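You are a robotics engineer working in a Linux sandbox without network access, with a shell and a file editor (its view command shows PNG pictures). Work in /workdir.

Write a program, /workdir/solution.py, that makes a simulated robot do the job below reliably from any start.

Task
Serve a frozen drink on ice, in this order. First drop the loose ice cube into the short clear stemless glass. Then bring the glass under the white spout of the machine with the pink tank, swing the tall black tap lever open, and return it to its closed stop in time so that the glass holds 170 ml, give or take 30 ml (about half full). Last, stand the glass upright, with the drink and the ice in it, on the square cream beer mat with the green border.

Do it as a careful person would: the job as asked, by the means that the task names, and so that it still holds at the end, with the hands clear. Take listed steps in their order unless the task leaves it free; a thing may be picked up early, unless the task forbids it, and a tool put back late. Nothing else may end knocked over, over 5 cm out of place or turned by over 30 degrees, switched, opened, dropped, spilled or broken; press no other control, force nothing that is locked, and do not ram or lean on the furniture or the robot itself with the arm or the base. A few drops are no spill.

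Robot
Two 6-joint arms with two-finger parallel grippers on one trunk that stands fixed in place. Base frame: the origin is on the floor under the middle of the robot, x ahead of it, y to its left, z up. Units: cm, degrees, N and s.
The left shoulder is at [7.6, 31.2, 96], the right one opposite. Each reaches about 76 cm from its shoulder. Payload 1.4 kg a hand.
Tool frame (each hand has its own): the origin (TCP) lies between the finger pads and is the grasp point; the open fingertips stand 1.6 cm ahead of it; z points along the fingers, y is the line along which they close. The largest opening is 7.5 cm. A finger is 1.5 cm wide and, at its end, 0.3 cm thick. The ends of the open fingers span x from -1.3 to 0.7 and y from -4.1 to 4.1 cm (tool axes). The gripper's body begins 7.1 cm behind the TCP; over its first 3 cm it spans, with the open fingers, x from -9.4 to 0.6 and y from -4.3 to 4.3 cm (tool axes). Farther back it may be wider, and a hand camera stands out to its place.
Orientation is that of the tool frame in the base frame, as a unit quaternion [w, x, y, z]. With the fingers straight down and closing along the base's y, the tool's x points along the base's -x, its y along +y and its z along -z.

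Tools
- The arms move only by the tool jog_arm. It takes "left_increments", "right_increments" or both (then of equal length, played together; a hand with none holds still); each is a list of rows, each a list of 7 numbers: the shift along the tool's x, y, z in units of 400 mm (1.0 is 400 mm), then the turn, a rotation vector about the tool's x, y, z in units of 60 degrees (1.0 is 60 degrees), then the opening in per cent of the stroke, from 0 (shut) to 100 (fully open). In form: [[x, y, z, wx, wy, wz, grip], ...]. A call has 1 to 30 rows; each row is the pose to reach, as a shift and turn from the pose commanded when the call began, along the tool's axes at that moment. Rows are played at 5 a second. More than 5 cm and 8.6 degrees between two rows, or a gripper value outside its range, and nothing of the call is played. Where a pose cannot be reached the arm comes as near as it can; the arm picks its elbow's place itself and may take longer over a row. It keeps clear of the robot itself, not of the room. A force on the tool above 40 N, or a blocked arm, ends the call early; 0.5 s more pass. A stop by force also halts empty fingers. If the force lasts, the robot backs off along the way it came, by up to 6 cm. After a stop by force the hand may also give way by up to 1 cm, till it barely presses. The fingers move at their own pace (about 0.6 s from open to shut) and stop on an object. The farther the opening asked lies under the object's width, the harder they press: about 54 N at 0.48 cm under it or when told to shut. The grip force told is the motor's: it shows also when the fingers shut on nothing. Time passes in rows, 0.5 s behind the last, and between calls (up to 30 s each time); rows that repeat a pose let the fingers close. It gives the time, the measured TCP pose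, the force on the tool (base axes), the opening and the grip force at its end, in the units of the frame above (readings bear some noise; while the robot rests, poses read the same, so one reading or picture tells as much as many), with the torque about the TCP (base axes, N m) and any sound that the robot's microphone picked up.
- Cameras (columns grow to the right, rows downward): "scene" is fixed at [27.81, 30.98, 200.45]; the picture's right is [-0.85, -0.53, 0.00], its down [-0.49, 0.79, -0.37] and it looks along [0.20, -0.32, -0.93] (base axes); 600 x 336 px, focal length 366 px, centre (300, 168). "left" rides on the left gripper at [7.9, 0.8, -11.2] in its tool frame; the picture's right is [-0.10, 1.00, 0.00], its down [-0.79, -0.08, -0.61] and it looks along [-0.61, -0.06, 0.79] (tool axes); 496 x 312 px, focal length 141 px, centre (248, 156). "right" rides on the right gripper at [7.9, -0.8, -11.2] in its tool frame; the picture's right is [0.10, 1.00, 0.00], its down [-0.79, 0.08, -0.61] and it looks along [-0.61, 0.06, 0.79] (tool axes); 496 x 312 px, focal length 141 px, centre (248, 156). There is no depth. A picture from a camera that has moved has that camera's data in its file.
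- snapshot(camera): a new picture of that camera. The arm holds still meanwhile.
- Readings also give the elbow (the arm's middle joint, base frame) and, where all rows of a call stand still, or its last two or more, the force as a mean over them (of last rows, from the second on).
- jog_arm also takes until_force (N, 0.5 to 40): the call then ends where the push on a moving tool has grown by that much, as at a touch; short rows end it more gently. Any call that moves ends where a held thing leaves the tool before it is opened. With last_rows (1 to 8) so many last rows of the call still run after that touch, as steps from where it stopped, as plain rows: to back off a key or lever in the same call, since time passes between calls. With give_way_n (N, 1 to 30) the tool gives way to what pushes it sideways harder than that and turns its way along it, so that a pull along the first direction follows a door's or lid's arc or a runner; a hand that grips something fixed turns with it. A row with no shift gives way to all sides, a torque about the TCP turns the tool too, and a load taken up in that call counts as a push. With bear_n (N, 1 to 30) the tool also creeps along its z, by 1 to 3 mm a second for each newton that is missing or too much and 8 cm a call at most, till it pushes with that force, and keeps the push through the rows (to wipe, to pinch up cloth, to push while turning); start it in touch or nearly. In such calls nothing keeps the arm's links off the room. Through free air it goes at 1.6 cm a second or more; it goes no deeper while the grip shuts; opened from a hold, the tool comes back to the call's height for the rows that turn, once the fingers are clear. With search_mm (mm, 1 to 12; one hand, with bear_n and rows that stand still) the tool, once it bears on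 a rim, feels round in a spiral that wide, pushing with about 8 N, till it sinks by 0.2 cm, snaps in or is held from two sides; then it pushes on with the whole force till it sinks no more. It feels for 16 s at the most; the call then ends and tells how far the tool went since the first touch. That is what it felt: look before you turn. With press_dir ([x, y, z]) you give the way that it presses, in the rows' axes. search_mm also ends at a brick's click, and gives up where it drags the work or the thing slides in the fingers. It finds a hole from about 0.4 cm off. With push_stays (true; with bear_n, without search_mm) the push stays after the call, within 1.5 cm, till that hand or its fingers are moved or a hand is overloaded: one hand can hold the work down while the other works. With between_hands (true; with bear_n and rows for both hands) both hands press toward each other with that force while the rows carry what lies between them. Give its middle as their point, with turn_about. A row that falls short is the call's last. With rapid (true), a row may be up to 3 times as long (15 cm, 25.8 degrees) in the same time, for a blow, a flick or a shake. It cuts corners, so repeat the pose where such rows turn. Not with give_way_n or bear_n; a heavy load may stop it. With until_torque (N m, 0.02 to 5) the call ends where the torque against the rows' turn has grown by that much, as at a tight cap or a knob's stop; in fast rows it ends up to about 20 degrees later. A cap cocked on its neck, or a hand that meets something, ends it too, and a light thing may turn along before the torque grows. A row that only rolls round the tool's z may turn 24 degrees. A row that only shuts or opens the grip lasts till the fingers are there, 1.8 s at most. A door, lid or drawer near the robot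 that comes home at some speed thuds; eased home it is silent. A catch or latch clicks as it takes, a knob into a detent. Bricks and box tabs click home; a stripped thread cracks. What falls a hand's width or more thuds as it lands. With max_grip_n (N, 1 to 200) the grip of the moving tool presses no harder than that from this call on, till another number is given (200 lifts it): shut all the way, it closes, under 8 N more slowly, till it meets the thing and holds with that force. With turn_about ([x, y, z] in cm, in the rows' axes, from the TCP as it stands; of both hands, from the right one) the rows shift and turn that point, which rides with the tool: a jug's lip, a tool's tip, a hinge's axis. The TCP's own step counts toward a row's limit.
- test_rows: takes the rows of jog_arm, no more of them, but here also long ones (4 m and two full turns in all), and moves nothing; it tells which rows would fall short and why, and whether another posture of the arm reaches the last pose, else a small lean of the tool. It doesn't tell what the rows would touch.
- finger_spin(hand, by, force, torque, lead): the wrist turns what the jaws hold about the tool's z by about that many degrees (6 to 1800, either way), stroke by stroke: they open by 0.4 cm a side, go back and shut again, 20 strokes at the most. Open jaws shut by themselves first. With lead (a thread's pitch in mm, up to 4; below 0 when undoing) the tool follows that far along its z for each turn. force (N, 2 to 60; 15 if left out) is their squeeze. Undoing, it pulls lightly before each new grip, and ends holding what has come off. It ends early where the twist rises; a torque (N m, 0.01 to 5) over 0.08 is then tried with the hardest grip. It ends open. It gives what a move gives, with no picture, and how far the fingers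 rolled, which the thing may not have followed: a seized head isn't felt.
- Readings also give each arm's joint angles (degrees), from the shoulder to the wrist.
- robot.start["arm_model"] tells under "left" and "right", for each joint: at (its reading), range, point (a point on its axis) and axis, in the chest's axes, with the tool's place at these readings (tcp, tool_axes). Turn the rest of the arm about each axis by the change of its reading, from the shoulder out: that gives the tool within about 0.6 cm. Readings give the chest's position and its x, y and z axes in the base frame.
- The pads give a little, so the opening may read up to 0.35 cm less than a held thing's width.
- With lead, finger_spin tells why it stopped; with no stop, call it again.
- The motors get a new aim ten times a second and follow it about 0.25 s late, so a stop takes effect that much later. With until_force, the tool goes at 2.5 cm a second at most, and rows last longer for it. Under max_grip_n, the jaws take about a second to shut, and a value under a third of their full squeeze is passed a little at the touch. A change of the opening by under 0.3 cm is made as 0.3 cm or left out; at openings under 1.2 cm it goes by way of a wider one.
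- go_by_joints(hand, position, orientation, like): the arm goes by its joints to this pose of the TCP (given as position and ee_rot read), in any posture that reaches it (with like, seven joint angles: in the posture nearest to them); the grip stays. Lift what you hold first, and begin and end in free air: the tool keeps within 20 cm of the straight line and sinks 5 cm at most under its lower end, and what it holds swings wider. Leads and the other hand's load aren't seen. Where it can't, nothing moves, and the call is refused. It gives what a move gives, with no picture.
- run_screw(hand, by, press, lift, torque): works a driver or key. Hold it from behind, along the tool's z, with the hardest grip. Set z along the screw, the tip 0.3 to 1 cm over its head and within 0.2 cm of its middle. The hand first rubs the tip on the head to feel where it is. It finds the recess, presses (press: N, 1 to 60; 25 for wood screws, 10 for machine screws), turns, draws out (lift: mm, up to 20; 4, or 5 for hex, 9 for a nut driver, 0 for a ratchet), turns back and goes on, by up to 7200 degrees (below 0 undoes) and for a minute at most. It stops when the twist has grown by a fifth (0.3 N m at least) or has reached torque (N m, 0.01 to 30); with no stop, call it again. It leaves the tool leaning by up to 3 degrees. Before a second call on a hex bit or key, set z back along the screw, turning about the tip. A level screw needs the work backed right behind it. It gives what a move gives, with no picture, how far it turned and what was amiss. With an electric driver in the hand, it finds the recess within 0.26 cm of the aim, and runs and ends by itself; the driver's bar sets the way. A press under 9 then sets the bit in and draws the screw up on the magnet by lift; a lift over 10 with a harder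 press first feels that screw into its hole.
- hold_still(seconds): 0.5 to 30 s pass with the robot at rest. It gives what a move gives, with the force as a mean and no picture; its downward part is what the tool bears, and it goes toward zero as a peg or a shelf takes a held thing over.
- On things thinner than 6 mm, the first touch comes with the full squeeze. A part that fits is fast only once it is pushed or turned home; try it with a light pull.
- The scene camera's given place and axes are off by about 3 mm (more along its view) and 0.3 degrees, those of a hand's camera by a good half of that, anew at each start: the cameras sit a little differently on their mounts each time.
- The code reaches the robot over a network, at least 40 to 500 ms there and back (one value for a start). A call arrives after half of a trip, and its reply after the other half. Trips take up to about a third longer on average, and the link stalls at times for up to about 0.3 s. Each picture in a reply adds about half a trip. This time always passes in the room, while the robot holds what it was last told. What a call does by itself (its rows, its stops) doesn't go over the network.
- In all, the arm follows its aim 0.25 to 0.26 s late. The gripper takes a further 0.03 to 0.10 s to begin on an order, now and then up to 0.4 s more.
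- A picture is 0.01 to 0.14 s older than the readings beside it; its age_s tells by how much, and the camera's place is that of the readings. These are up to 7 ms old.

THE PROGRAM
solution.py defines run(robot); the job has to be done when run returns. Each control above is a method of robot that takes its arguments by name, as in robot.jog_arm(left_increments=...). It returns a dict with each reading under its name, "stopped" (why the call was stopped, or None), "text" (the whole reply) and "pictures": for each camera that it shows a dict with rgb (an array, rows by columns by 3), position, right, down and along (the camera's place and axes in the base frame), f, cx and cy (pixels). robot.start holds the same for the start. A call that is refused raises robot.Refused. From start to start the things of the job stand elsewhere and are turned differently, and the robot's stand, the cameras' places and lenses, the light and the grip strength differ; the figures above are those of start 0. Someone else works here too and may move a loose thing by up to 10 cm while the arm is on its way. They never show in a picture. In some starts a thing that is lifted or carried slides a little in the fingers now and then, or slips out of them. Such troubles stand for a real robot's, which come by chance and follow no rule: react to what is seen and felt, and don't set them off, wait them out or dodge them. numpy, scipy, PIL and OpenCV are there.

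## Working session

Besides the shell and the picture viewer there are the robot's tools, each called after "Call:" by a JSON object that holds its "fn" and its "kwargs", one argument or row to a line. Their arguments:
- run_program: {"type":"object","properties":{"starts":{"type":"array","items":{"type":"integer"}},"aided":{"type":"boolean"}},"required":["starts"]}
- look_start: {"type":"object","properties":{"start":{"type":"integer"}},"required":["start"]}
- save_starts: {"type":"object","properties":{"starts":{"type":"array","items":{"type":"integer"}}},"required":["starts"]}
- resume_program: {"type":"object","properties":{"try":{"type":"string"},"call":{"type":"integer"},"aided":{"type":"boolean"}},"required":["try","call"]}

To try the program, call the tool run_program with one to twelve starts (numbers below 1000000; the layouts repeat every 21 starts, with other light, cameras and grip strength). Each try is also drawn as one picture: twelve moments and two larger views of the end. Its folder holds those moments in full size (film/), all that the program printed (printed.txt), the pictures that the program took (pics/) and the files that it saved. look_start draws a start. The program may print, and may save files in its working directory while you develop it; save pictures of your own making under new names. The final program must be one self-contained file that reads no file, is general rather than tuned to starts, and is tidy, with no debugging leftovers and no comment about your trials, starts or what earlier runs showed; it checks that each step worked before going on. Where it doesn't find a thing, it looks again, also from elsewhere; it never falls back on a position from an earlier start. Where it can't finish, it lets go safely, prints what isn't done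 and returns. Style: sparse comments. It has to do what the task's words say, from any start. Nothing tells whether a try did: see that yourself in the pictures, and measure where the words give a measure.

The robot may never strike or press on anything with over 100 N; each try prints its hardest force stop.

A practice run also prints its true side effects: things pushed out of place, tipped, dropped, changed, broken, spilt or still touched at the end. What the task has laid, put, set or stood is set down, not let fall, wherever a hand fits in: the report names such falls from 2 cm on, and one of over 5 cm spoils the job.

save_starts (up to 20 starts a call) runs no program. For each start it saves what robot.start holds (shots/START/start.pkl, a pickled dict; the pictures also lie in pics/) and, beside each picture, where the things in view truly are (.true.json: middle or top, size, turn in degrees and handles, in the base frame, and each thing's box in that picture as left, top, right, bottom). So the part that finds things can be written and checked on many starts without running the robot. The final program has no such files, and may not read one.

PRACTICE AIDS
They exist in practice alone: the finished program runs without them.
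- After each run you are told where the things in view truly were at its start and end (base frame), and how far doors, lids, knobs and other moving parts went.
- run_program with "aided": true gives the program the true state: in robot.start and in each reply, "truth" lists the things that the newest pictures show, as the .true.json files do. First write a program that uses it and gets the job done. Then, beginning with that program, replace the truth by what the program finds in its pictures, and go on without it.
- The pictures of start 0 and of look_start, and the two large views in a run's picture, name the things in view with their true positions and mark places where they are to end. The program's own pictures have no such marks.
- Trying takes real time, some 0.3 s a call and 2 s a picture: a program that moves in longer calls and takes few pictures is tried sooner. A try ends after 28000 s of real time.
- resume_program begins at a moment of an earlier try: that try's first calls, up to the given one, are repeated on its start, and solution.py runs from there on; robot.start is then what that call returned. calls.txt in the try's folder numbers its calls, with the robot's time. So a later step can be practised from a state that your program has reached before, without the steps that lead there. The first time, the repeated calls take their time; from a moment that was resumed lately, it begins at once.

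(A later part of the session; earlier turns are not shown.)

View /workdir/out/m0.png

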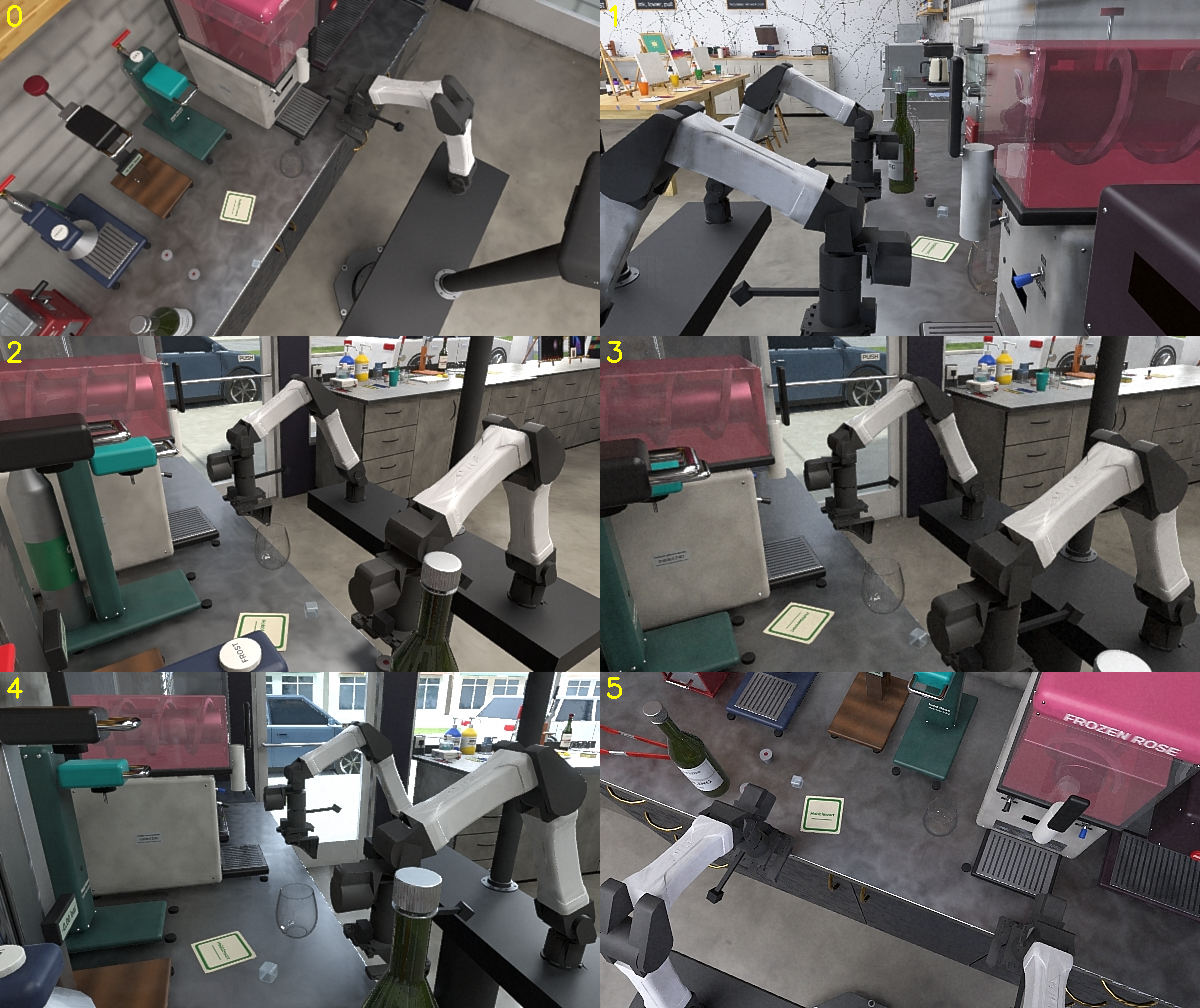

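View /workdir/out/m1.png

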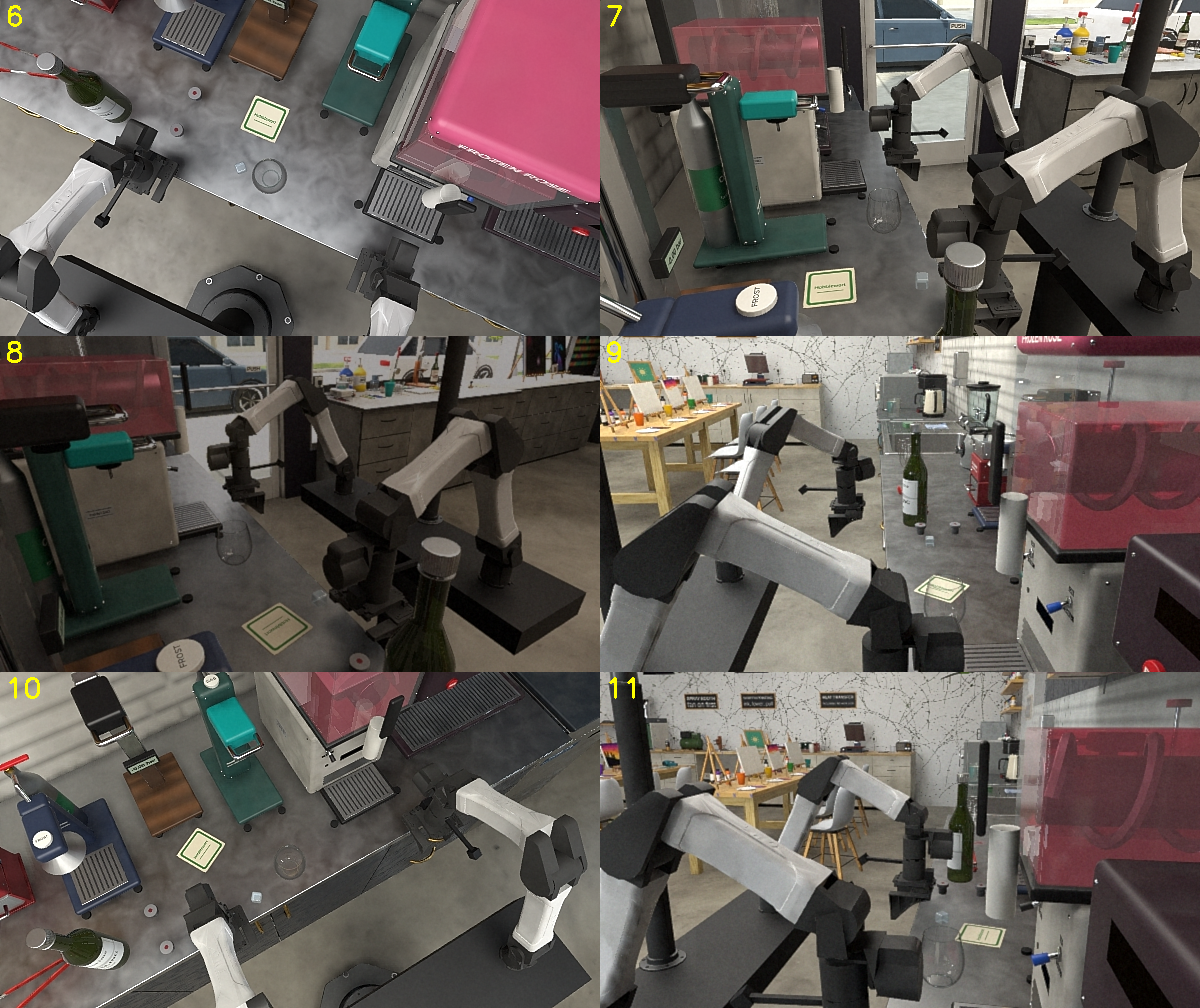

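View /workdir/out/m2.png

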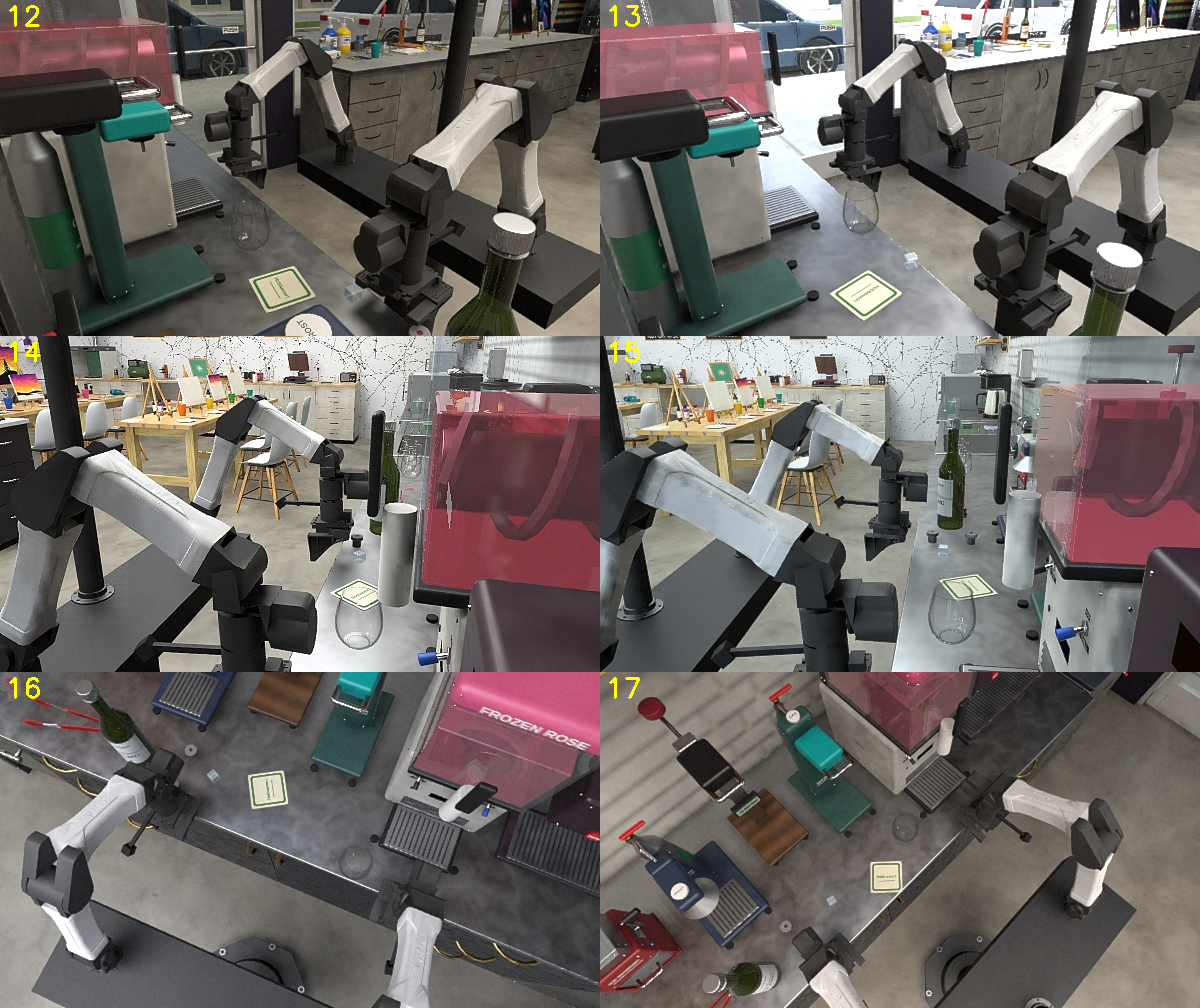

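View /workdir/out/m3.png

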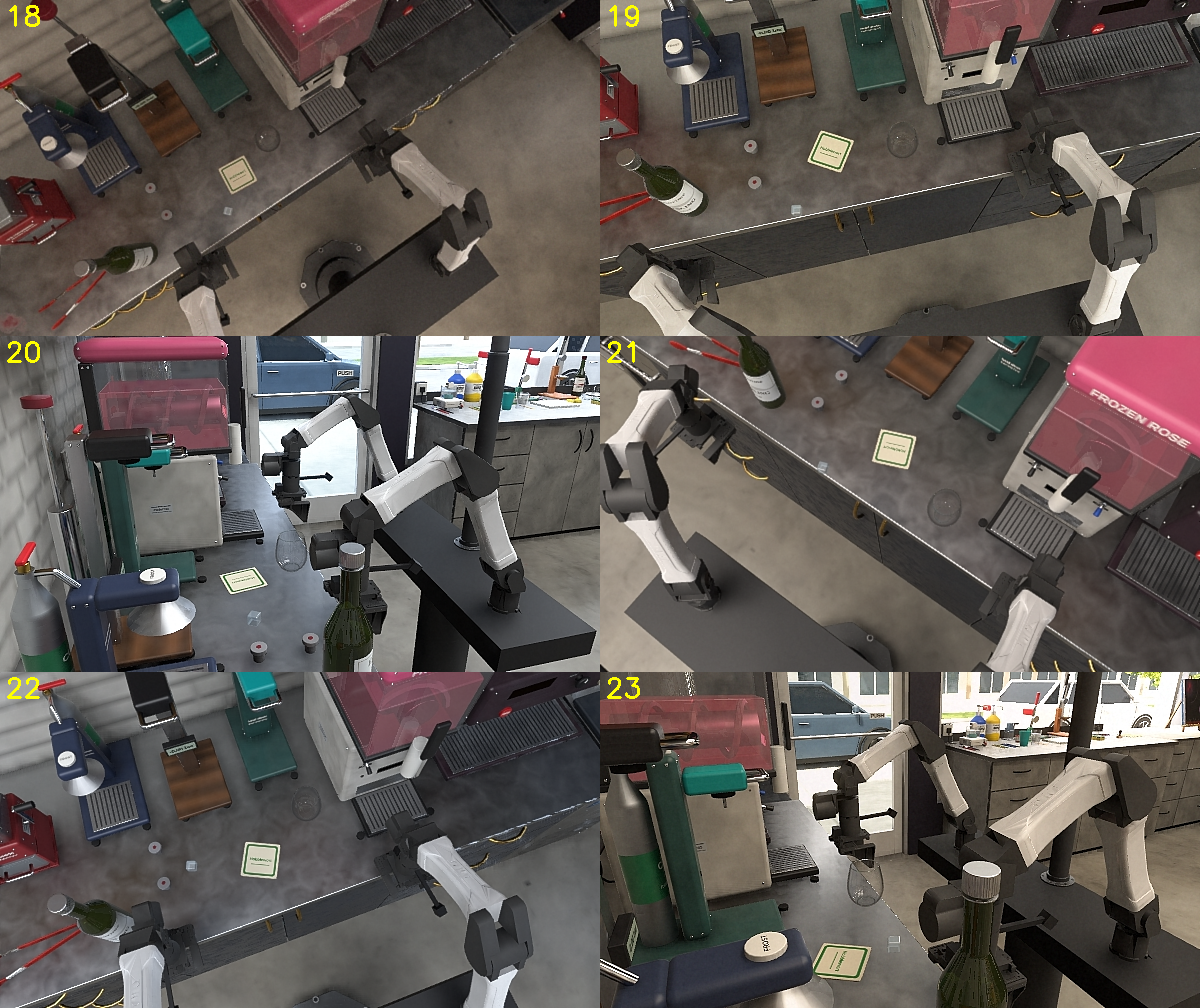

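```bash
cd /workdir; cat > dev/crop.py <<'E'
import cv2,numpy as np,json,sys
def things(s,c):
    return {t['name']:t for t in json.load(open(f'/workdir/shots/{s}/pics/000_{c}.true.json'))['things']}
if __name__=='__main__':
    ims=[]
    for s in [15,14,4,3,7,20,11,33]:
        t=things(s,'scene')['juice glass']['box']
        im=cv2.imread(f'/workdir/shots/{s}/pics/000_scene.png')
        cx,cy=(t[0]+t[2])//2,(t[1]+t[3])//2
        im=cv2.copyMakeBorder(im,50,50,50,50,0)
        ims.append(cv2.resize(im[cy+50-42:cy+50+42,cx+50-36:cx+50+36],None,fx=5,fy=5,interpolation=cv2.INTER_CUBIC))
    cv2.imwrite('/workdir/out/a.png',np.vstack([np.hstack(ims[:4]),np.hstack(ims[4:])]))
E
python3 dev/crop.py; python3 -c "
import json
for s in [0,1,5,9,19,20]:
  for c in ['scene','left','right']:
    for t in json.load(open(f'/workdir/shots/{s}/pics/000_{c}.true.json'))['things']:
        if c=='scene': print(s,t['name'],t['centre'],t.get('size'),t.get('pivot'))
" | head -100
```

```text
0 ice cube [46.6, 26.1, 91.2] [2.4, 2.4, 2.4] None
0 juice glass [54.0, -4.7, 94.6] [8.2, 8.2, 9.2] None
0 beer mat [61.4, 15.0, 90.1] [9.4, 9.4, 0.2] None
0 finished riesling bottle [55.0, 50.0, 105.1] [7.4, 7.4, 30.3] None
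0 tongs [55.5, 70.3, 91.5] [26.9, 4.5, 3.0] None
0 wine valve stopper [59.7, 38.0, 91.5] [3.2, 3.2, 2.9] None
0 frozen drink machine stir switch [66.3, -16.5, 109.4] None [68.0, -16.5, 110.0]
0 lid [55.0, 50.0, 119.5] [3.5, 3.5, 2.2] None
0 wine valve stopper [69.7, 38.0, 91.5] [3.2, 3.2, 2.9] None
0 wine dispenser red wine button [67.3, -50.5, 113.8] None None
0 cutlery cabinet top drawer [65.4, 77.5, 74.4] None None
0 cup cabinet top drawer [63.5, -60.0, 69.2] None None
0 frozen drink tap [59.2, -24.0, 126.5] None [59.5, -24.0, 121.0]
1 ice cube [64.6, 20.6, 91.2] [2.4, 2.4, 2.4] None
1 juice glass [69.3, -12.5, 94.6] [8.2, 8.2, 9.2] None
1 beer mat [60.4, 3.4, 90.1] [9.4, 9.4, 0.2] None
1 finished riesling bottle [55.0, 40.0, 105.1] [7.4, 7.4, 30.3] None
1 wine valve stopper [62.1, 28.0, 91.5] [3.2, 3.2, 2.9] None
1 wine valve stopper [72.1, 28.0, 91.5] [3.2, 3.2, 2.9] None
1 tongs [55.5, 60.3, 91.5] [26.9, 4.5, 3.0] None
1 frozen drink machine stir switch [66.3, -26.5, 109.4] None [68.0, -26.5, 110.0]
1 frozen drink machine chill switch [66.3, -41.5, 109.4] None [68.0, -41.5, 110.0]
1 lid [55.0, 40.0, 119.5] [3.5, 3.5, 2.2] None
1 frozen drink tap [59.2, -34.0, 126.5] None [59.5, -34.0, 121.0]
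1 mixer cabinet left door [48.9, 23.7, 47.0] None [48.1, 44.7, 0.0]
1 mixer cabinet right door [48.9, -18.7, 47.0] None [48.1, -39.7, 0.0]
5 ice cube [62.7, 31.4, 91.2] [2.4, 2.4, 2.4] None
5 juice glass [65.2, -4.3, 94.6] [8.2, 8.2, 9.2] None
5 beer mat [57.5, 22.4, 90.1] [9.4, 9.4, 0.2] None
5 wine valve stopper [56.0, 41.1, 91.5] [3.2, 3.2, 2.9] None
5 finished riesling bottle [55.0, 50.0, 105.1] [7.4, 7.4, 30.3] None
5 wine valve stopper [66.0, 41.1, 91.5] [3.2, 3.2, 2.9] None
5 frozen drink machine chill switch [66.3, -31.5, 109.4] None [68.0, -31.5, 110.0]
5 frozen drink machine stir switch [66.3, -16.5, 109.4] None [68.0, -16.5, 110.0]
5 lid [55.0, 50.0, 119.5] [3.5, 3.5, 2.2] None
5 wine dispenser red wine button [67.3, -50.5, 113.8] None None
5 tongs [55.5, 70.3, 91.5] [26.9, 4.5, 3.0] None
5 cup cabinet top drawer [63.5, -60.0, 69.2] None None
5 frozen drink tap [59.2, -24.0, 126.5] None [59.5, -24.0, 121.0]
5 mixer cabinet left door [48.9, 33.7, 47.0] None [48.1, 54.7, 0.0]
9 ice cube [57.7, 38.3, 91.2] [2.4, 2.4, 2.4] None
9 juice glass [56.2, 0.1, 94.6] [8.2, 8.2, 9.2] None
9 beer mat [57.7, 13.9, 90.1] [9.4, 9.4, 0.2] None
9 wine valve stopper [56.0, 46.7, 91.5] [3.2, 3.2, 2.9] None
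9 finished riesling bottle [55.0, 55.0, 105.1] [7.4, 7.4, 30.3] None
9 tongs [55.5, 75.3, 91.5] [26.9, 4.5, 3.0] None
9 frozen drink machine chill switch [66.3, -26.5, 109.4] None [68.0, -26.5, 110.0]
9 wine valve stopper [66.0, 46.7, 91.5] [3.2, 3.2, 2.9] None
9 frozen drink machine stir switch [66.3, -11.5, 109.4] None [68.0, -11.5, 110.0]
9 lid [55.0, 55.0, 119.5] [3.5, 3.5, 2.2] None
9 cup cabinet top drawer [63.5, -55.0, 69.2] None None
9 wine dispenser red wine button [67.3, -45.5, 113.8] None None
9 frozen drink tap [59.2, -19.0, 126.5] None [59.5, -19.0, 121.0]
19 ice cube [47.2, 30.3, 91.2] [2.4, 2.4, 2.4] None
19 juice glass [58.1, 1.5, 94.6] [8.2, 8.2, 9.2] None
19 beer mat [61.3, 19.7, 90.1] [9.4, 9.4, 0.2] None
19 finished riesling bottle [55.0, 55.0, 105.1] [7.4, 7.4, 30.3] None
19 wine valve stopper [56.0, 39.1, 91.5] [3.2, 3.2, 2.9] None
19 tongs [55.5, 75.3, 91.5] [26.9, 4.5, 3.0] None
19 frozen drink machine chill switch [66.3, -26.5, 109.4] None [68.0, -26.5, 110.0]
19 frozen drink machine stir switch [66.3, -11.5, 109.4] None [68.0, -11.5, 110.0]
19 wine valve stopper [66.0, 39.1, 91.5] [3.2, 3.2, 2.9] None
19 cup cabinet top drawer [63.5, -55.0, 69.2] None None
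19 lid [55.0, 55.0, 119.5] [3.5, 3.5, 2.2] None
19 wine dispenser red wine button [67.3, -45.5, 113.8] None None
19 frozen drink tap [59.2, -19.0, 126.5] None [59.5, -19.0, 121.0]
20 ice cube [65.1, 27.2, 91.2] [2.4, 2.4, 2.4] None
20 juice glass [52.2, 7.0, 94.6] [8.2, 8.2, 9.2] None
20 beer mat [65.0, 10.0, 90.1] [9.4, 9.4, 0.2] None
20 wine valve stopper [56.0, 38.3, 91.5] [3.2, 3.2, 2.9] None
20 wine valve stopper [66.0, 38.3, 91.5] [3.2, 3.2, 2.9] None
20 finished riesling bottle [55.0, 55.0, 105.1] [7.4, 7.4, 30.3] None
20 frozen drink machine stir switch [66.3, -11.5, 109.4] None [68.0, -11.5, 110.0]
20 cup cabinet top drawer [63.5, -55.0, 69.2] None None
20 lid [55.0, 55.0, 119.5] [3.5, 3.5, 2.2] None
20 mixer cabinet left door [48.9, 38.7, 47.0] None [48.1, 59.7, 0.0]
20 frozen drink tap [59.2, -19.0, 126.5] None [59.5, -19.0, 121.0]
```

View /workdir/out/a.png

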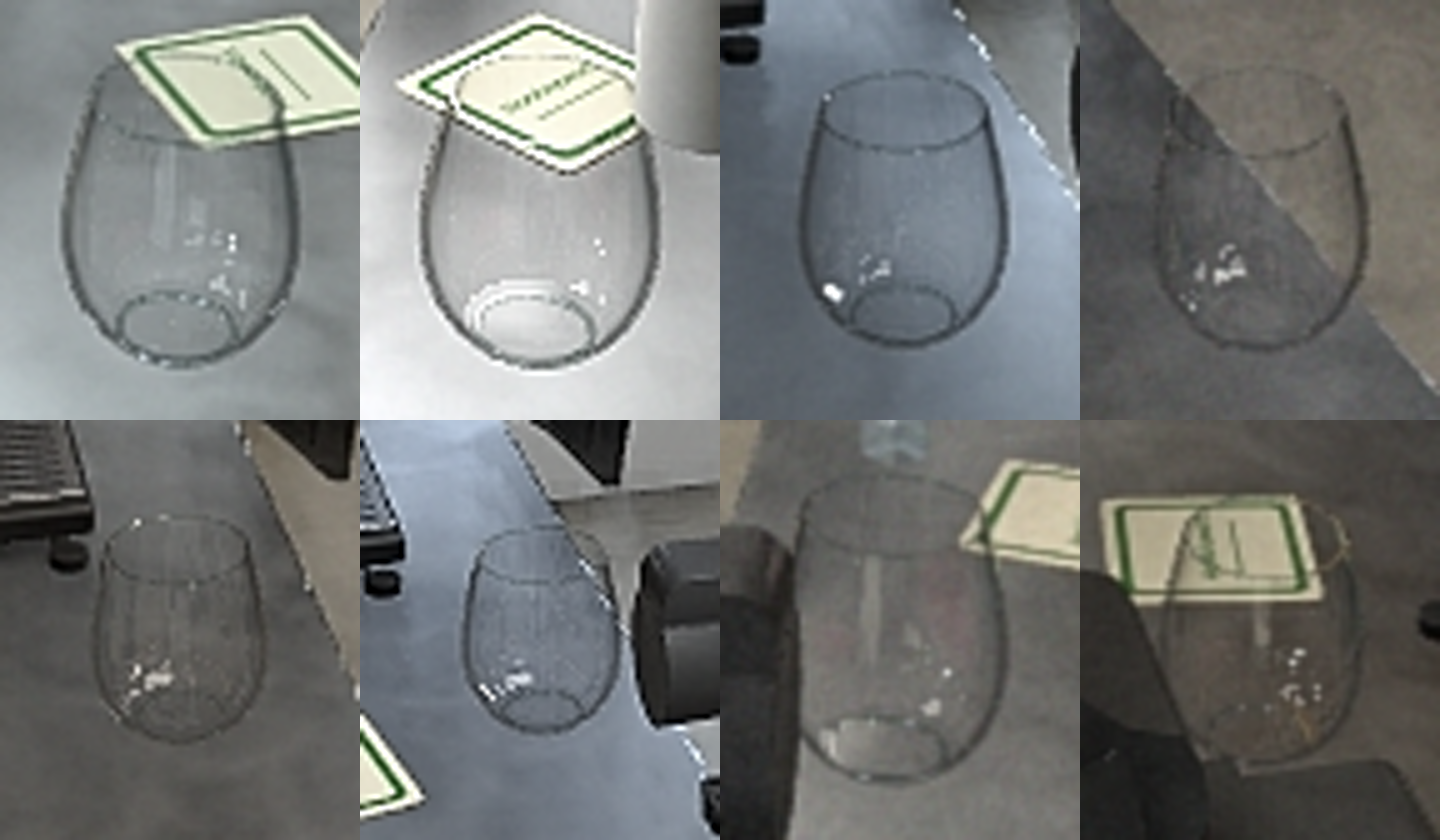

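```bash
cd /workdir; cat > dev/util.py <<'E'
import cv2,numpy as np,json,pickle
def load(s): return pickle.load(open(f'/workdir/shots/{s}/start.pkl','rb'))
def things(s,c):
    return {t['name']:t for t in json.load(open(f'/workdir/shots/{s}/pics/000_{c}.true.json'))['things']}
def alltruth(s):
    T={}
    for c in ['scene','left','right']:
        for k,v in things(s,c).items(): T.setdefault(k,v)
    return T
def tapy(s):
    T=alltruth(s)
    if 'frozen drink tap' in T: return T['frozen drink tap']['centre'][1]
    if 'finished riesling bottle' in T: return T['finished riesling bottle']['centre'][1]-74
    return T['frozen drink machine stir switch']['centre'][1]-7.5
def proj(p,X):
    d=np.asarray(X,float)-p['position']
    z=d@p['along']
    return np.stack([p['cx']+p['f']*(d@p['right'])/z,p['cy']+p['f']*(d@p['down'])/z],-1)
def ray(p,u,v):
    return np.array(p['along'])+np.array(p['right'])*(u-p['cx'])/p['f']+np.array(p['down'])*(v-p['cy'])/p['f']
def zoom(im,box,k,grid=10):
    x0,y0,x1,y1=box
    c=cv2.resize(im[y0:y1,x0:x1],None,fx=k,fy=k,interpolation=cv2.INTER_CUBIC)
    if grid:
      for x in range((x0//grid+1)*grid,x1,grid):
        cv2.line(c,((x-x0)*k,0),((x-x0)*k,8),(0,255,255),1); cv2.putText(c,str(x),((x-x0)*k-10,20),0,0.35,(0,255,255),1)
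      for y in range((y0//grid+1)*grid,y1,grid):
        cv2.line(c,(0,(y-y0)*k),(8,(y-y0)*k),(0,255,255),1); cv2.putText(c,str(y),(10,(y-y0)*k+4),0,0.35,(0,255,255),1)
    return c
E
cd dev; python3 - <<'E'
from util import *
for s in range(12):
    d=load(s)
    for c in ['scene','left','right']:
        T=things(s,c); p=d['pictures'][c]
        o=[]
        for n in ['ice cube','beer mat','wine valve stopper']:
            if n in T and 'box' in T[n]:
                b=T[n]['box']; o.append((n[:4],(np.array([b[0]+b[2],b[1]+b[3]])/2-proj(p,T[n]['centre'])).round(1).tolist()))
        print(s,c,o)
a=zoom(cv2.imread('/workdir/shots/1/pics/000_scene.png'),(300,40,470,336),4,20)
b=zoom(cv2.imread('/workdir/shots/4/pics/000_scene.png'),(190,0,400,296),4,20)
cv2.imwrite('/workdir/out/a.png',np.hstack([a,b]))
a=zoom(cv2.imread('/workdir/shots/5/pics/000_scene.png'),(350,60,560,300),4,20)
b=zoom(cv2.imread('/workdir/shots/19/pics/000_scene.png'),(300,0,510,240),4,20)
cv2.imwrite('/workdir/out/b.png',np.hstack([a,b]))
E
```

```text
0 scene [('ice ', [1.7, 0.9]), ('beer', [2.0, 0.6]), ('wine', [1.3, 0.2])]
0 left [('ice ', [5.2, 0.1]), ('beer', [6.5, -4.8])]
0 right [('beer', [3.7, 4.4])]
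1 scene [('ice ', [0.8, -0.3]), ('beer', [4.9, 1.0])]
1 left [('beer', [-11.6, 1.3])]
1 right [('ice ', [16.6, 20.4]), ('beer', [15.2, 14.2]), ('wine', [20.0, 22.0])]
2 scene [('ice ', [-0.3, 1.3]), ('beer', [-0.6, 3.1]), ('wine', [-1.6, -3.7])]
2 left [('ice ', [-0.6, -9.6]), ('beer', [-9.6, -12.2])]
2 right [('beer', [6.4, 1.5])]
3 scene [('ice ', [0.2, 0.4]), ('beer', [-0.9, 1.3])]
3 left [('ice ', [0.7, 0.1]), ('beer', [1.9, -0.4]), ('wine', [5.5, 9.4])]
3 right [('beer', [8.1, -0.9])]
4 scene [('ice ', [1.6, -3.4]), ('beer', [2.6, -1.7])]
4 left [('wine', [1.0, -6.3])]
4 right [('ice ', [-19.7, 12.5]), ('beer', [-5.5, 10.5])]
5 scene [('ice ', [-2.2, -2.8]), ('beer', [-3.0, -2.6]), ('wine', [-4.0, -3.6])]
5 left [('beer', [6.8, -23.2]), ('wine', [4.7, -4.8])]
5 right [('beer', [-34.9, -9.8])]
6 scene [('ice ', [0.7, 1.2]), ('beer', [1.0, 1.9]), ('wine', [-0.2, 0.7])]
6 left [('ice ', [6.2, -5.0]), ('beer', [-4.5, -6.8])]
6 right [('ice ', [-3.8, 8.3]), ('beer', [-2.2, 3.4]), ('wine', [-8.9, 7.9])]
7 scene [('ice ', [0.1, -0.8]), ('beer', [-0.5, 1.1])]
7 left []
7 right [('beer', [21.3, 1.6])]
8 scene [('ice ', [-0.0, -1.6]), ('beer', [0.6, -0.8])]
8 left [('wine', [3.8, 8.2])]
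8 right []
9 scene [('ice ', [-0.8, -0.6]), ('beer', [-1.0, -0.4]), ('wine', [0.1, -0.8])]
9 left [('ice ', [9.3, 5.5]), ('beer', [9.5, 12.0])]
9 right [('beer', [3.2, 4.9])]
10 scene [('ice ', [-1.7, -2.2]), ('beer', [-2.1, -1.8]), ('wine', [-2.5, -2.4])]
10 left [('ice ', [-1.4, 5.2]), ('wine', [8.8, 7.7])]
10 right [('beer', [9.5, 3.8])]
11 scene [('ice ', [-0.2, 2.4]), ('beer', [-0.5, 2.5]), ('wine', [0.1, 2.1])]
11 left [('ice ', [-5.2, 8.0]), ('beer', [-7.8, 4.3]), ('wine', [12.9, 7.1])]
11 right [('beer', [-1.5, -12.1])]
```

View /workdir/out/a.png

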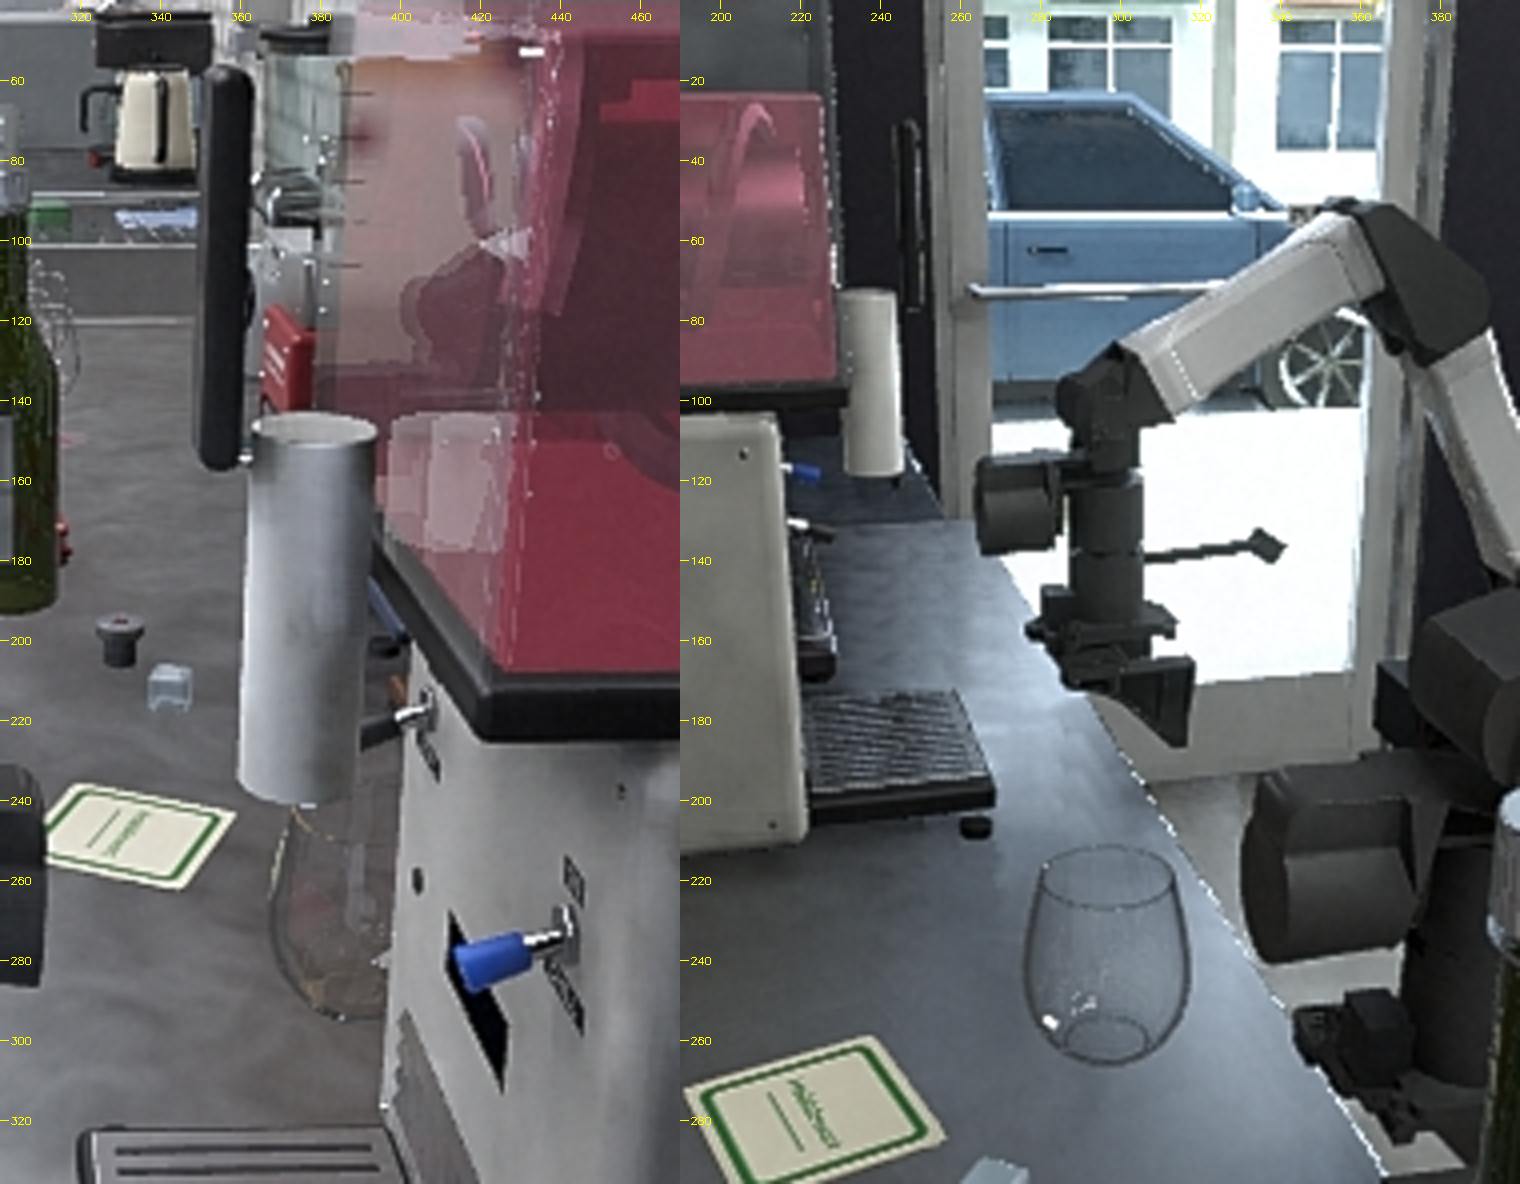

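View /workdir/out/b.png

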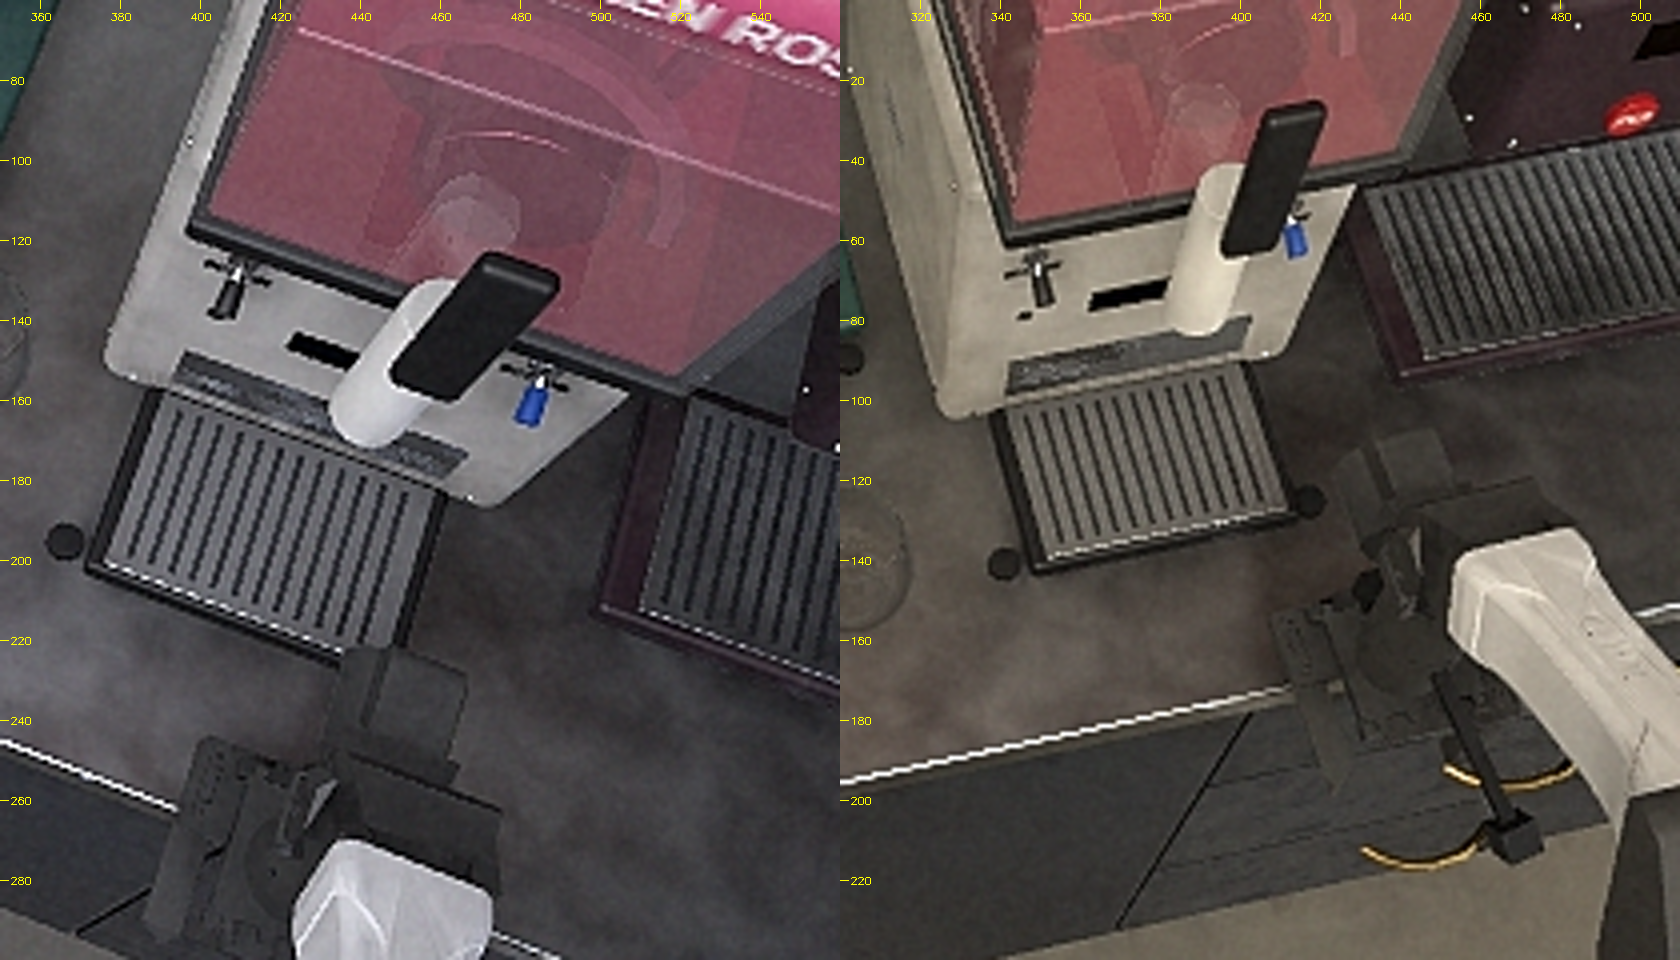

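```bash
cd /workdir/dev; python3 - <<'E'
from util import *
np.set_printoptions(precision=2,suppress=True)
def onplane(s,u,v,ax,val):
    p=load(s)['pictures']['scene']; r=ray(p,u,v); t=(val-p['position'][ax])/r[ax]; X=p['position']+t*r; X[1]-=tapy(s); return X
print('s1 y=tap plane')
for n,(u,v) in dict(levtop=(357,56),levbot=(354,158),levl=(349,110),levr=(362,110),sp_tl=(363,147),sp_tr=(394,147),sp_bl=(359.5,235),sp_br=(389,235)).items(): print(n,onplane(1,u,v,1,-34))
print('s4')
for n,(u,v) in dict(levtop=(247,30),levbot=(248,79),sp_tl=(229.5,73.5),sp_tr=(244,73.5),sp_bl=(231.5,117),sp_br=(246,117)).items(): print(n,onplane(4,u,v,1,-19))
for z in [92,92.5,93,93.5]:
  print(z)
  for n,(u,v) in dict(fl=(371,203),bl=(387,157),br=(462,184)).items(): print(' s5',n,onplane(5,u,v,2,z))
  for n,(u,v) in dict(fl=(347,142),fr=(414,130),bl=(337,103),br=(403,91)).items(): print(' s19',n,onplane(19,u,v,2,z))
  for n,(u,v) in dict(fl=(268.5,193.5),fr=(260,173)).items(): print(' s4',n,onplane(4,u,v,2,z))
print('edge',onplane(5,360,249,2,90),onplane(19,320,191,2,90),onplane(19,400,175,2,90))
print('feet',onplane(5,366,195,2,90.5),onplane(19,341,141,2,90.5),onplane(19,417,125,2,90.5))
for s in [0,1,2]:
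    m=load(s)['arm_model']
    for h in m: print(s,h,m[h]['at'],m[h]['point'],m[h]['tcp'])
E
```

```text
s1 y=tap plane
levtop [ 59.21   0.   132.03]
levbot [ 59.28   0.   120.59]
levl [ 58.53   0.   126.16]
levr [ 59.99   0.   126.16]
sp_tl [ 60.27   0.   121.89]
sp_tr [ 63.83   0.   121.87]
sp_bl [ 60.28   0.   110.88]
sp_br [ 63.88   0.   110.84]
s4
levtop [ 58.37   0.   132.48]
levbot [ 58.65   0.   121.14]
sp_tl [ 63.05   0.   122.58]
sp_tr [ 59.56   0.   122.48]
sp_bl [ 63.2    0.   111.92]
sp_br [ 59.58   0.   111.72]
92
 s5 fl [56.27  9.56 92.  ]
 s5 bl [68.15  9.64 92.  ]
 s5 br [68.16 -8.21 92.  ]
 s19 fl [56.86  9.17 92.  ]
 s19 fr [56.42 -8.56 92.  ]
 s19 bl [68.32  8.94 92.  ]
 s19 br [68.03 -9.14 92.  ]
 s4 fl [55.12  4.34 92.  ]
 s4 fr [ 55.   -11.31  92.  ]
92.5
 s5 fl [56.11  9.58 92.5 ]
 s5 bl [67.93  9.66 92.5 ]
 s5 br [67.94 -8.09 92.5 ]
 s19 fl [56.66  9.27 92.5 ]
 s19 fr [56.21 -8.38 92.5 ]
 s19 bl [68.06  9.04 92.5 ]
 s19 br [67.78 -8.95 92.5 ]
 s4 fl [55.3   5.47 92.5 ]
 s4 fr [55.18 -9.99 92.5 ]
93
 s5 fl [55.95  9.6  93.  ]
 s5 bl [67.7   9.69 93.  ]
 s5 br [67.71 -7.98 93.  ]
 s19 fl [56.46  9.38 93.  ]
 s19 fr [56.01 -8.2  93.  ]
 s19 bl [67.81  9.15 93.  ]
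 s19 br [67.52 -8.76 93.  ]
 s4 fl [55.48  6.6  93.  ]
 s4 fr [55.36 -8.68 93.  ]
93.5
 s5 fl [55.79  9.62 93.5 ]
 s5 bl [67.48  9.71 93.5 ]
 s5 br [67.49 -7.87 93.5 ]
 s19 fl [56.25  9.48 93.5 ]
 s19 fr [55.81 -8.01 93.5 ]
 s19 bl [67.55  9.25 93.5 ]
 s19 br [67.27 -8.58 93.5 ]
 s4 fl [55.66  7.72 93.5 ]
 s4 fr [55.54 -7.36 93.5 ]
edge [46.06  8.36 90.  ] [46.17 18.71 90.  ] [45.95 -2.07 90.  ]
feet [58.14 11.16 90.5 ] [58.08 10.32 90.5 ] [ 58.24 -10.32  90.5 ]
0 left [-36.95, 27.68, 0.0, 89.13, 62.68, 89.96, -36.66] [[6.0, 30.0, -4.09], [7.6, 31.2, 0.0], [7.6, 31.2, 0.0], [17.4, 38.57, 23.38], [37.04, 53.34, 17.68], [40.25, 55.76, 10.31], [37.12, 53.4, 6.75]] [32.81, 53.44, -6.38]
0 right [0.24, 26.82, 0.0, 93.29, 59.8, 89.79, -0.31] [[6.0, -30.0, -4.09], [8.0, -29.99, 0.0], [8.0, -29.99, 0.0], [19.91, -29.94, 23.56], [44.11, -29.83, 16.46], [48.08, -29.82, 9.07], [44.13, -29.82, 5.53]] [39.75, -29.82, -7.58]
1 left [0.26, 26.66, 0.0, 93.15, 59.81, 89.68, -0.22] [[6.0, 30.0, -4.09], [8.0, 29.99, 0.0], [8.0, 29.99, 0.0], [19.84, 29.94, 23.59], [44.09, 29.83, 16.62], [48.08, 29.81, 9.25], [44.16, 29.81, 5.69]] [39.85, 29.77, -7.44]
1 right [0.22, 26.82, 0.0, 93.22, 59.5, 89.63, -0.25] [[6.0, -30.0, -4.09], [8.0, -29.99, 0.0], [8.0, -29.99, 0.0], [19.91, -29.94, 23.56], [44.12, -29.85, 16.49], [48.13, -29.84, 9.12], [44.21, -29.83, 5.56]] [39.92, -29.78, -7.57]
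2 left [-0.3, 26.64, 0.0, 93.13, 60.23, 89.71, -0.24] [[6.0, 30.0, -4.09], [8.0, 30.01, 0.0], [8.0, 30.01, 0.0], [19.84, 30.07, 23.6], [44.08, 30.19, 16.64], [48.03, 30.22, 9.24], [44.08, 30.18, 5.71]] [39.68, 30.11, -7.39]
2 right [0.13, 26.81, 0.0, 93.31, 59.77, 90.15, -0.21] [[6.0, -30.0, -4.09], [8.0, -29.99, 0.0], [8.0, -29.99, 0.0], [19.91, -29.96, 23.56], [44.11, -29.91, 16.46], [48.07, -29.9, 9.07], [44.13, -29.92, 5.53]] [39.76, -29.98, -7.58]
```

```bash
cd /workdir; cat > dev/lib.py <<'E'
import numpy as np, pickle
from scipy.spatial.transform import Rotation as Rot
np.set_printoptions(precision=2,suppress=True,linewidth=160)
def orient(h,p,r=0.0):
    h,p=np.radians([h,p])
    z=np.array([np.cos(p)*np.cos(h),np.cos(p)*np.sin(h),-np.sin(p)]); y=np.array([-np.sin(h),np.cos(h),0])
    return np.stack([np.cross(y,z),y,z],1)@Rot.from_euler('z',r,degrees=True).as_matrix()
def hpr(R):
    z=R[:,2]; y=R[:,1]
    h=np.degrees(np.arctan2(-y[0],y[1])); p=np.degrees(np.arctan2(-z[2],z[0]*np.cos(np.radians(h))+z[1]*np.sin(np.radians(h))))
    return np.array([h,p,np.degrees(np.arcsin(y[2]))])
def quat(q): return Rot.from_quat([q[1],q[2],q[3],q[0]]).as_matrix()
class Bot:
    def __init__(s,robot):
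        s.r=robot; s.last=robot.start; s.log=[('start',robot.start)]; s.grip={h:min(100,robot.start[h+'_grip_width']/7.5*100) for h in('left','right')}
    def pose(s,h): return np.array(s.last[h+'_position'],float),quat(s.last[h+'_ee_rot'])
    def rec(s,tag,rep):
        if 'left_position' in rep: s.last=rep
        s.log.append((tag,rep)); return rep
    def save(s): pickle.dump(s.log,open('log.pkl','wb'))
    def snap(s,c,tag=''):
        rep=s.r.snapshot(camera=c); s.log.append(('snap '+c+' '+tag,dict(rep,state={k:v for k,v in s.last.items() if k not in('pictures','text')}))); return rep['pictures'][c]
    def play(s,h,poses,grips=None,**kw):
        p0,R0=s.pose(h)
        if grips is None: grips=[s.grip[h]]*len(poses)
        for i in range(0,len(poses),30):
            rows=[[*(R0.T@(p-p0)/40),*(Rot.from_matrix(R0.T@R).as_rotvec(degrees=True)/60),g] for (p,R),g in zip(poses[i:i+30],grips[i:i+30])]
            rep=s.rec('jog '+h,s.r.jog_arm(**{h+'_increments':[[float(v) for v in r] for r in rows]},**kw))
            p0,R0=poses[min(i+29,len(poses)-1)]
            if rep['stopped']: print('STOP',rep['stopped']); break
        s.grip[h]=grips[-1]
        return rep
    def move(s,h,p,R=None,step=3.0,turn=6.0,**kw):
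        p0,R0=s.pose(h); p=np.array(p,float)
        if R is None: R=R0
        w=Rot.from_matrix(R0.T@R).as_rotvec()
        n=int(np.ceil(max(np.linalg.norm(p-p0)/step,np.degrees(np.linalg.norm(w))/turn,0.5)*1.3))+1
        t=np.arange(1,n+1)/n; t=0.5*t+0.5*t*t*(3-2*t)
        rep=s.play(h,[(p0+(p-p0)*u,R0@Rot.from_rotvec(w*u).as_matrix()) for u in t],**kw)
        s.show(h,p,R); return rep
    def show(s,h,p=None,R=None):
        q,Q=s.pose(h); L=s.last
        print(f"t={L['clock']:.1f} {h} at",q,hpr(Q),'' if p is None else f"err {q-p} {Rot.from_matrix(Q@R.T).as_rotvec(degrees=True)}",'F',L[h+'_contact_force'],'w',L[h+'_grip_width'],L[h+'_grasp_force'])
    def hand(s,h,width,n=1,**kw):
        p,R=s.pose(h); rep=s.play(h,[(p,R)]*n,[width/7.5*100]*n,**kw); s.show(h); return rep
def truth(rep): return {t['name']:t for t in (rep['truth']['things'] if isinstance(rep['truth'],dict) else rep['truth'])}
E
cat > solution.py <<'E'
import sys; sys.path.insert(0,'/workdir/dev')
from lib import *
def run(robot):
    b=Bot(robot); T=truth(robot.start)
    g=np.array(T['juice glass']['centre']); 
    h='right'
    try:
        rep=b.move(h,[32,-30,105],orient(0,80)); print(rep['text']); print(rep.keys(), rep.get('pictures',{}).keys())
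        b.move('left',[32,30,105],orient(0,80))
        b.snap('scene')
        b.move(h,[42,-25,120],orient(20,45)); b.snap(h)
        hd=np.degrees(np.arctan2(g[1]+30,g[0]-6)); d=np.array([np.cos(np.radians(hd)),np.sin(np.radians(hd)),0])
        G=np.array([g[0],g[1],98.0])
        for back,up,p in [(12,12,45),(12,4,30),(10,2,20),(7,1,20),(7,1,20),(5,1,20)]:
            b.move(h,G-d*back+[0,0,up],orient(hd,p)); b.snap(h)
        b.snap('scene')
        b.move(h,G-d*12+[0,0,5],orient(hd,20))
        ty=T['frozen drink tap']['centre'][1]
        for pos,p in [((45,ty,108),25),((52,ty,104),20),((48,ty,120),5),((48,ty,129),0),((53,ty,129),0)]:
            b.move(h,pos,orient(0,p)); b.snap(h)
        b.snap('scene')
        b.move('left',[45,20,120],orient(-20,55)); b.snap('left')
        b.move('left',[45,0,105],orient(-50,30)); rep=b.snap('left')
        print(b.log[-1][1]['text'])
        b.snap('scene')
    finally: b.save()
E
```

```text
(no output)
```

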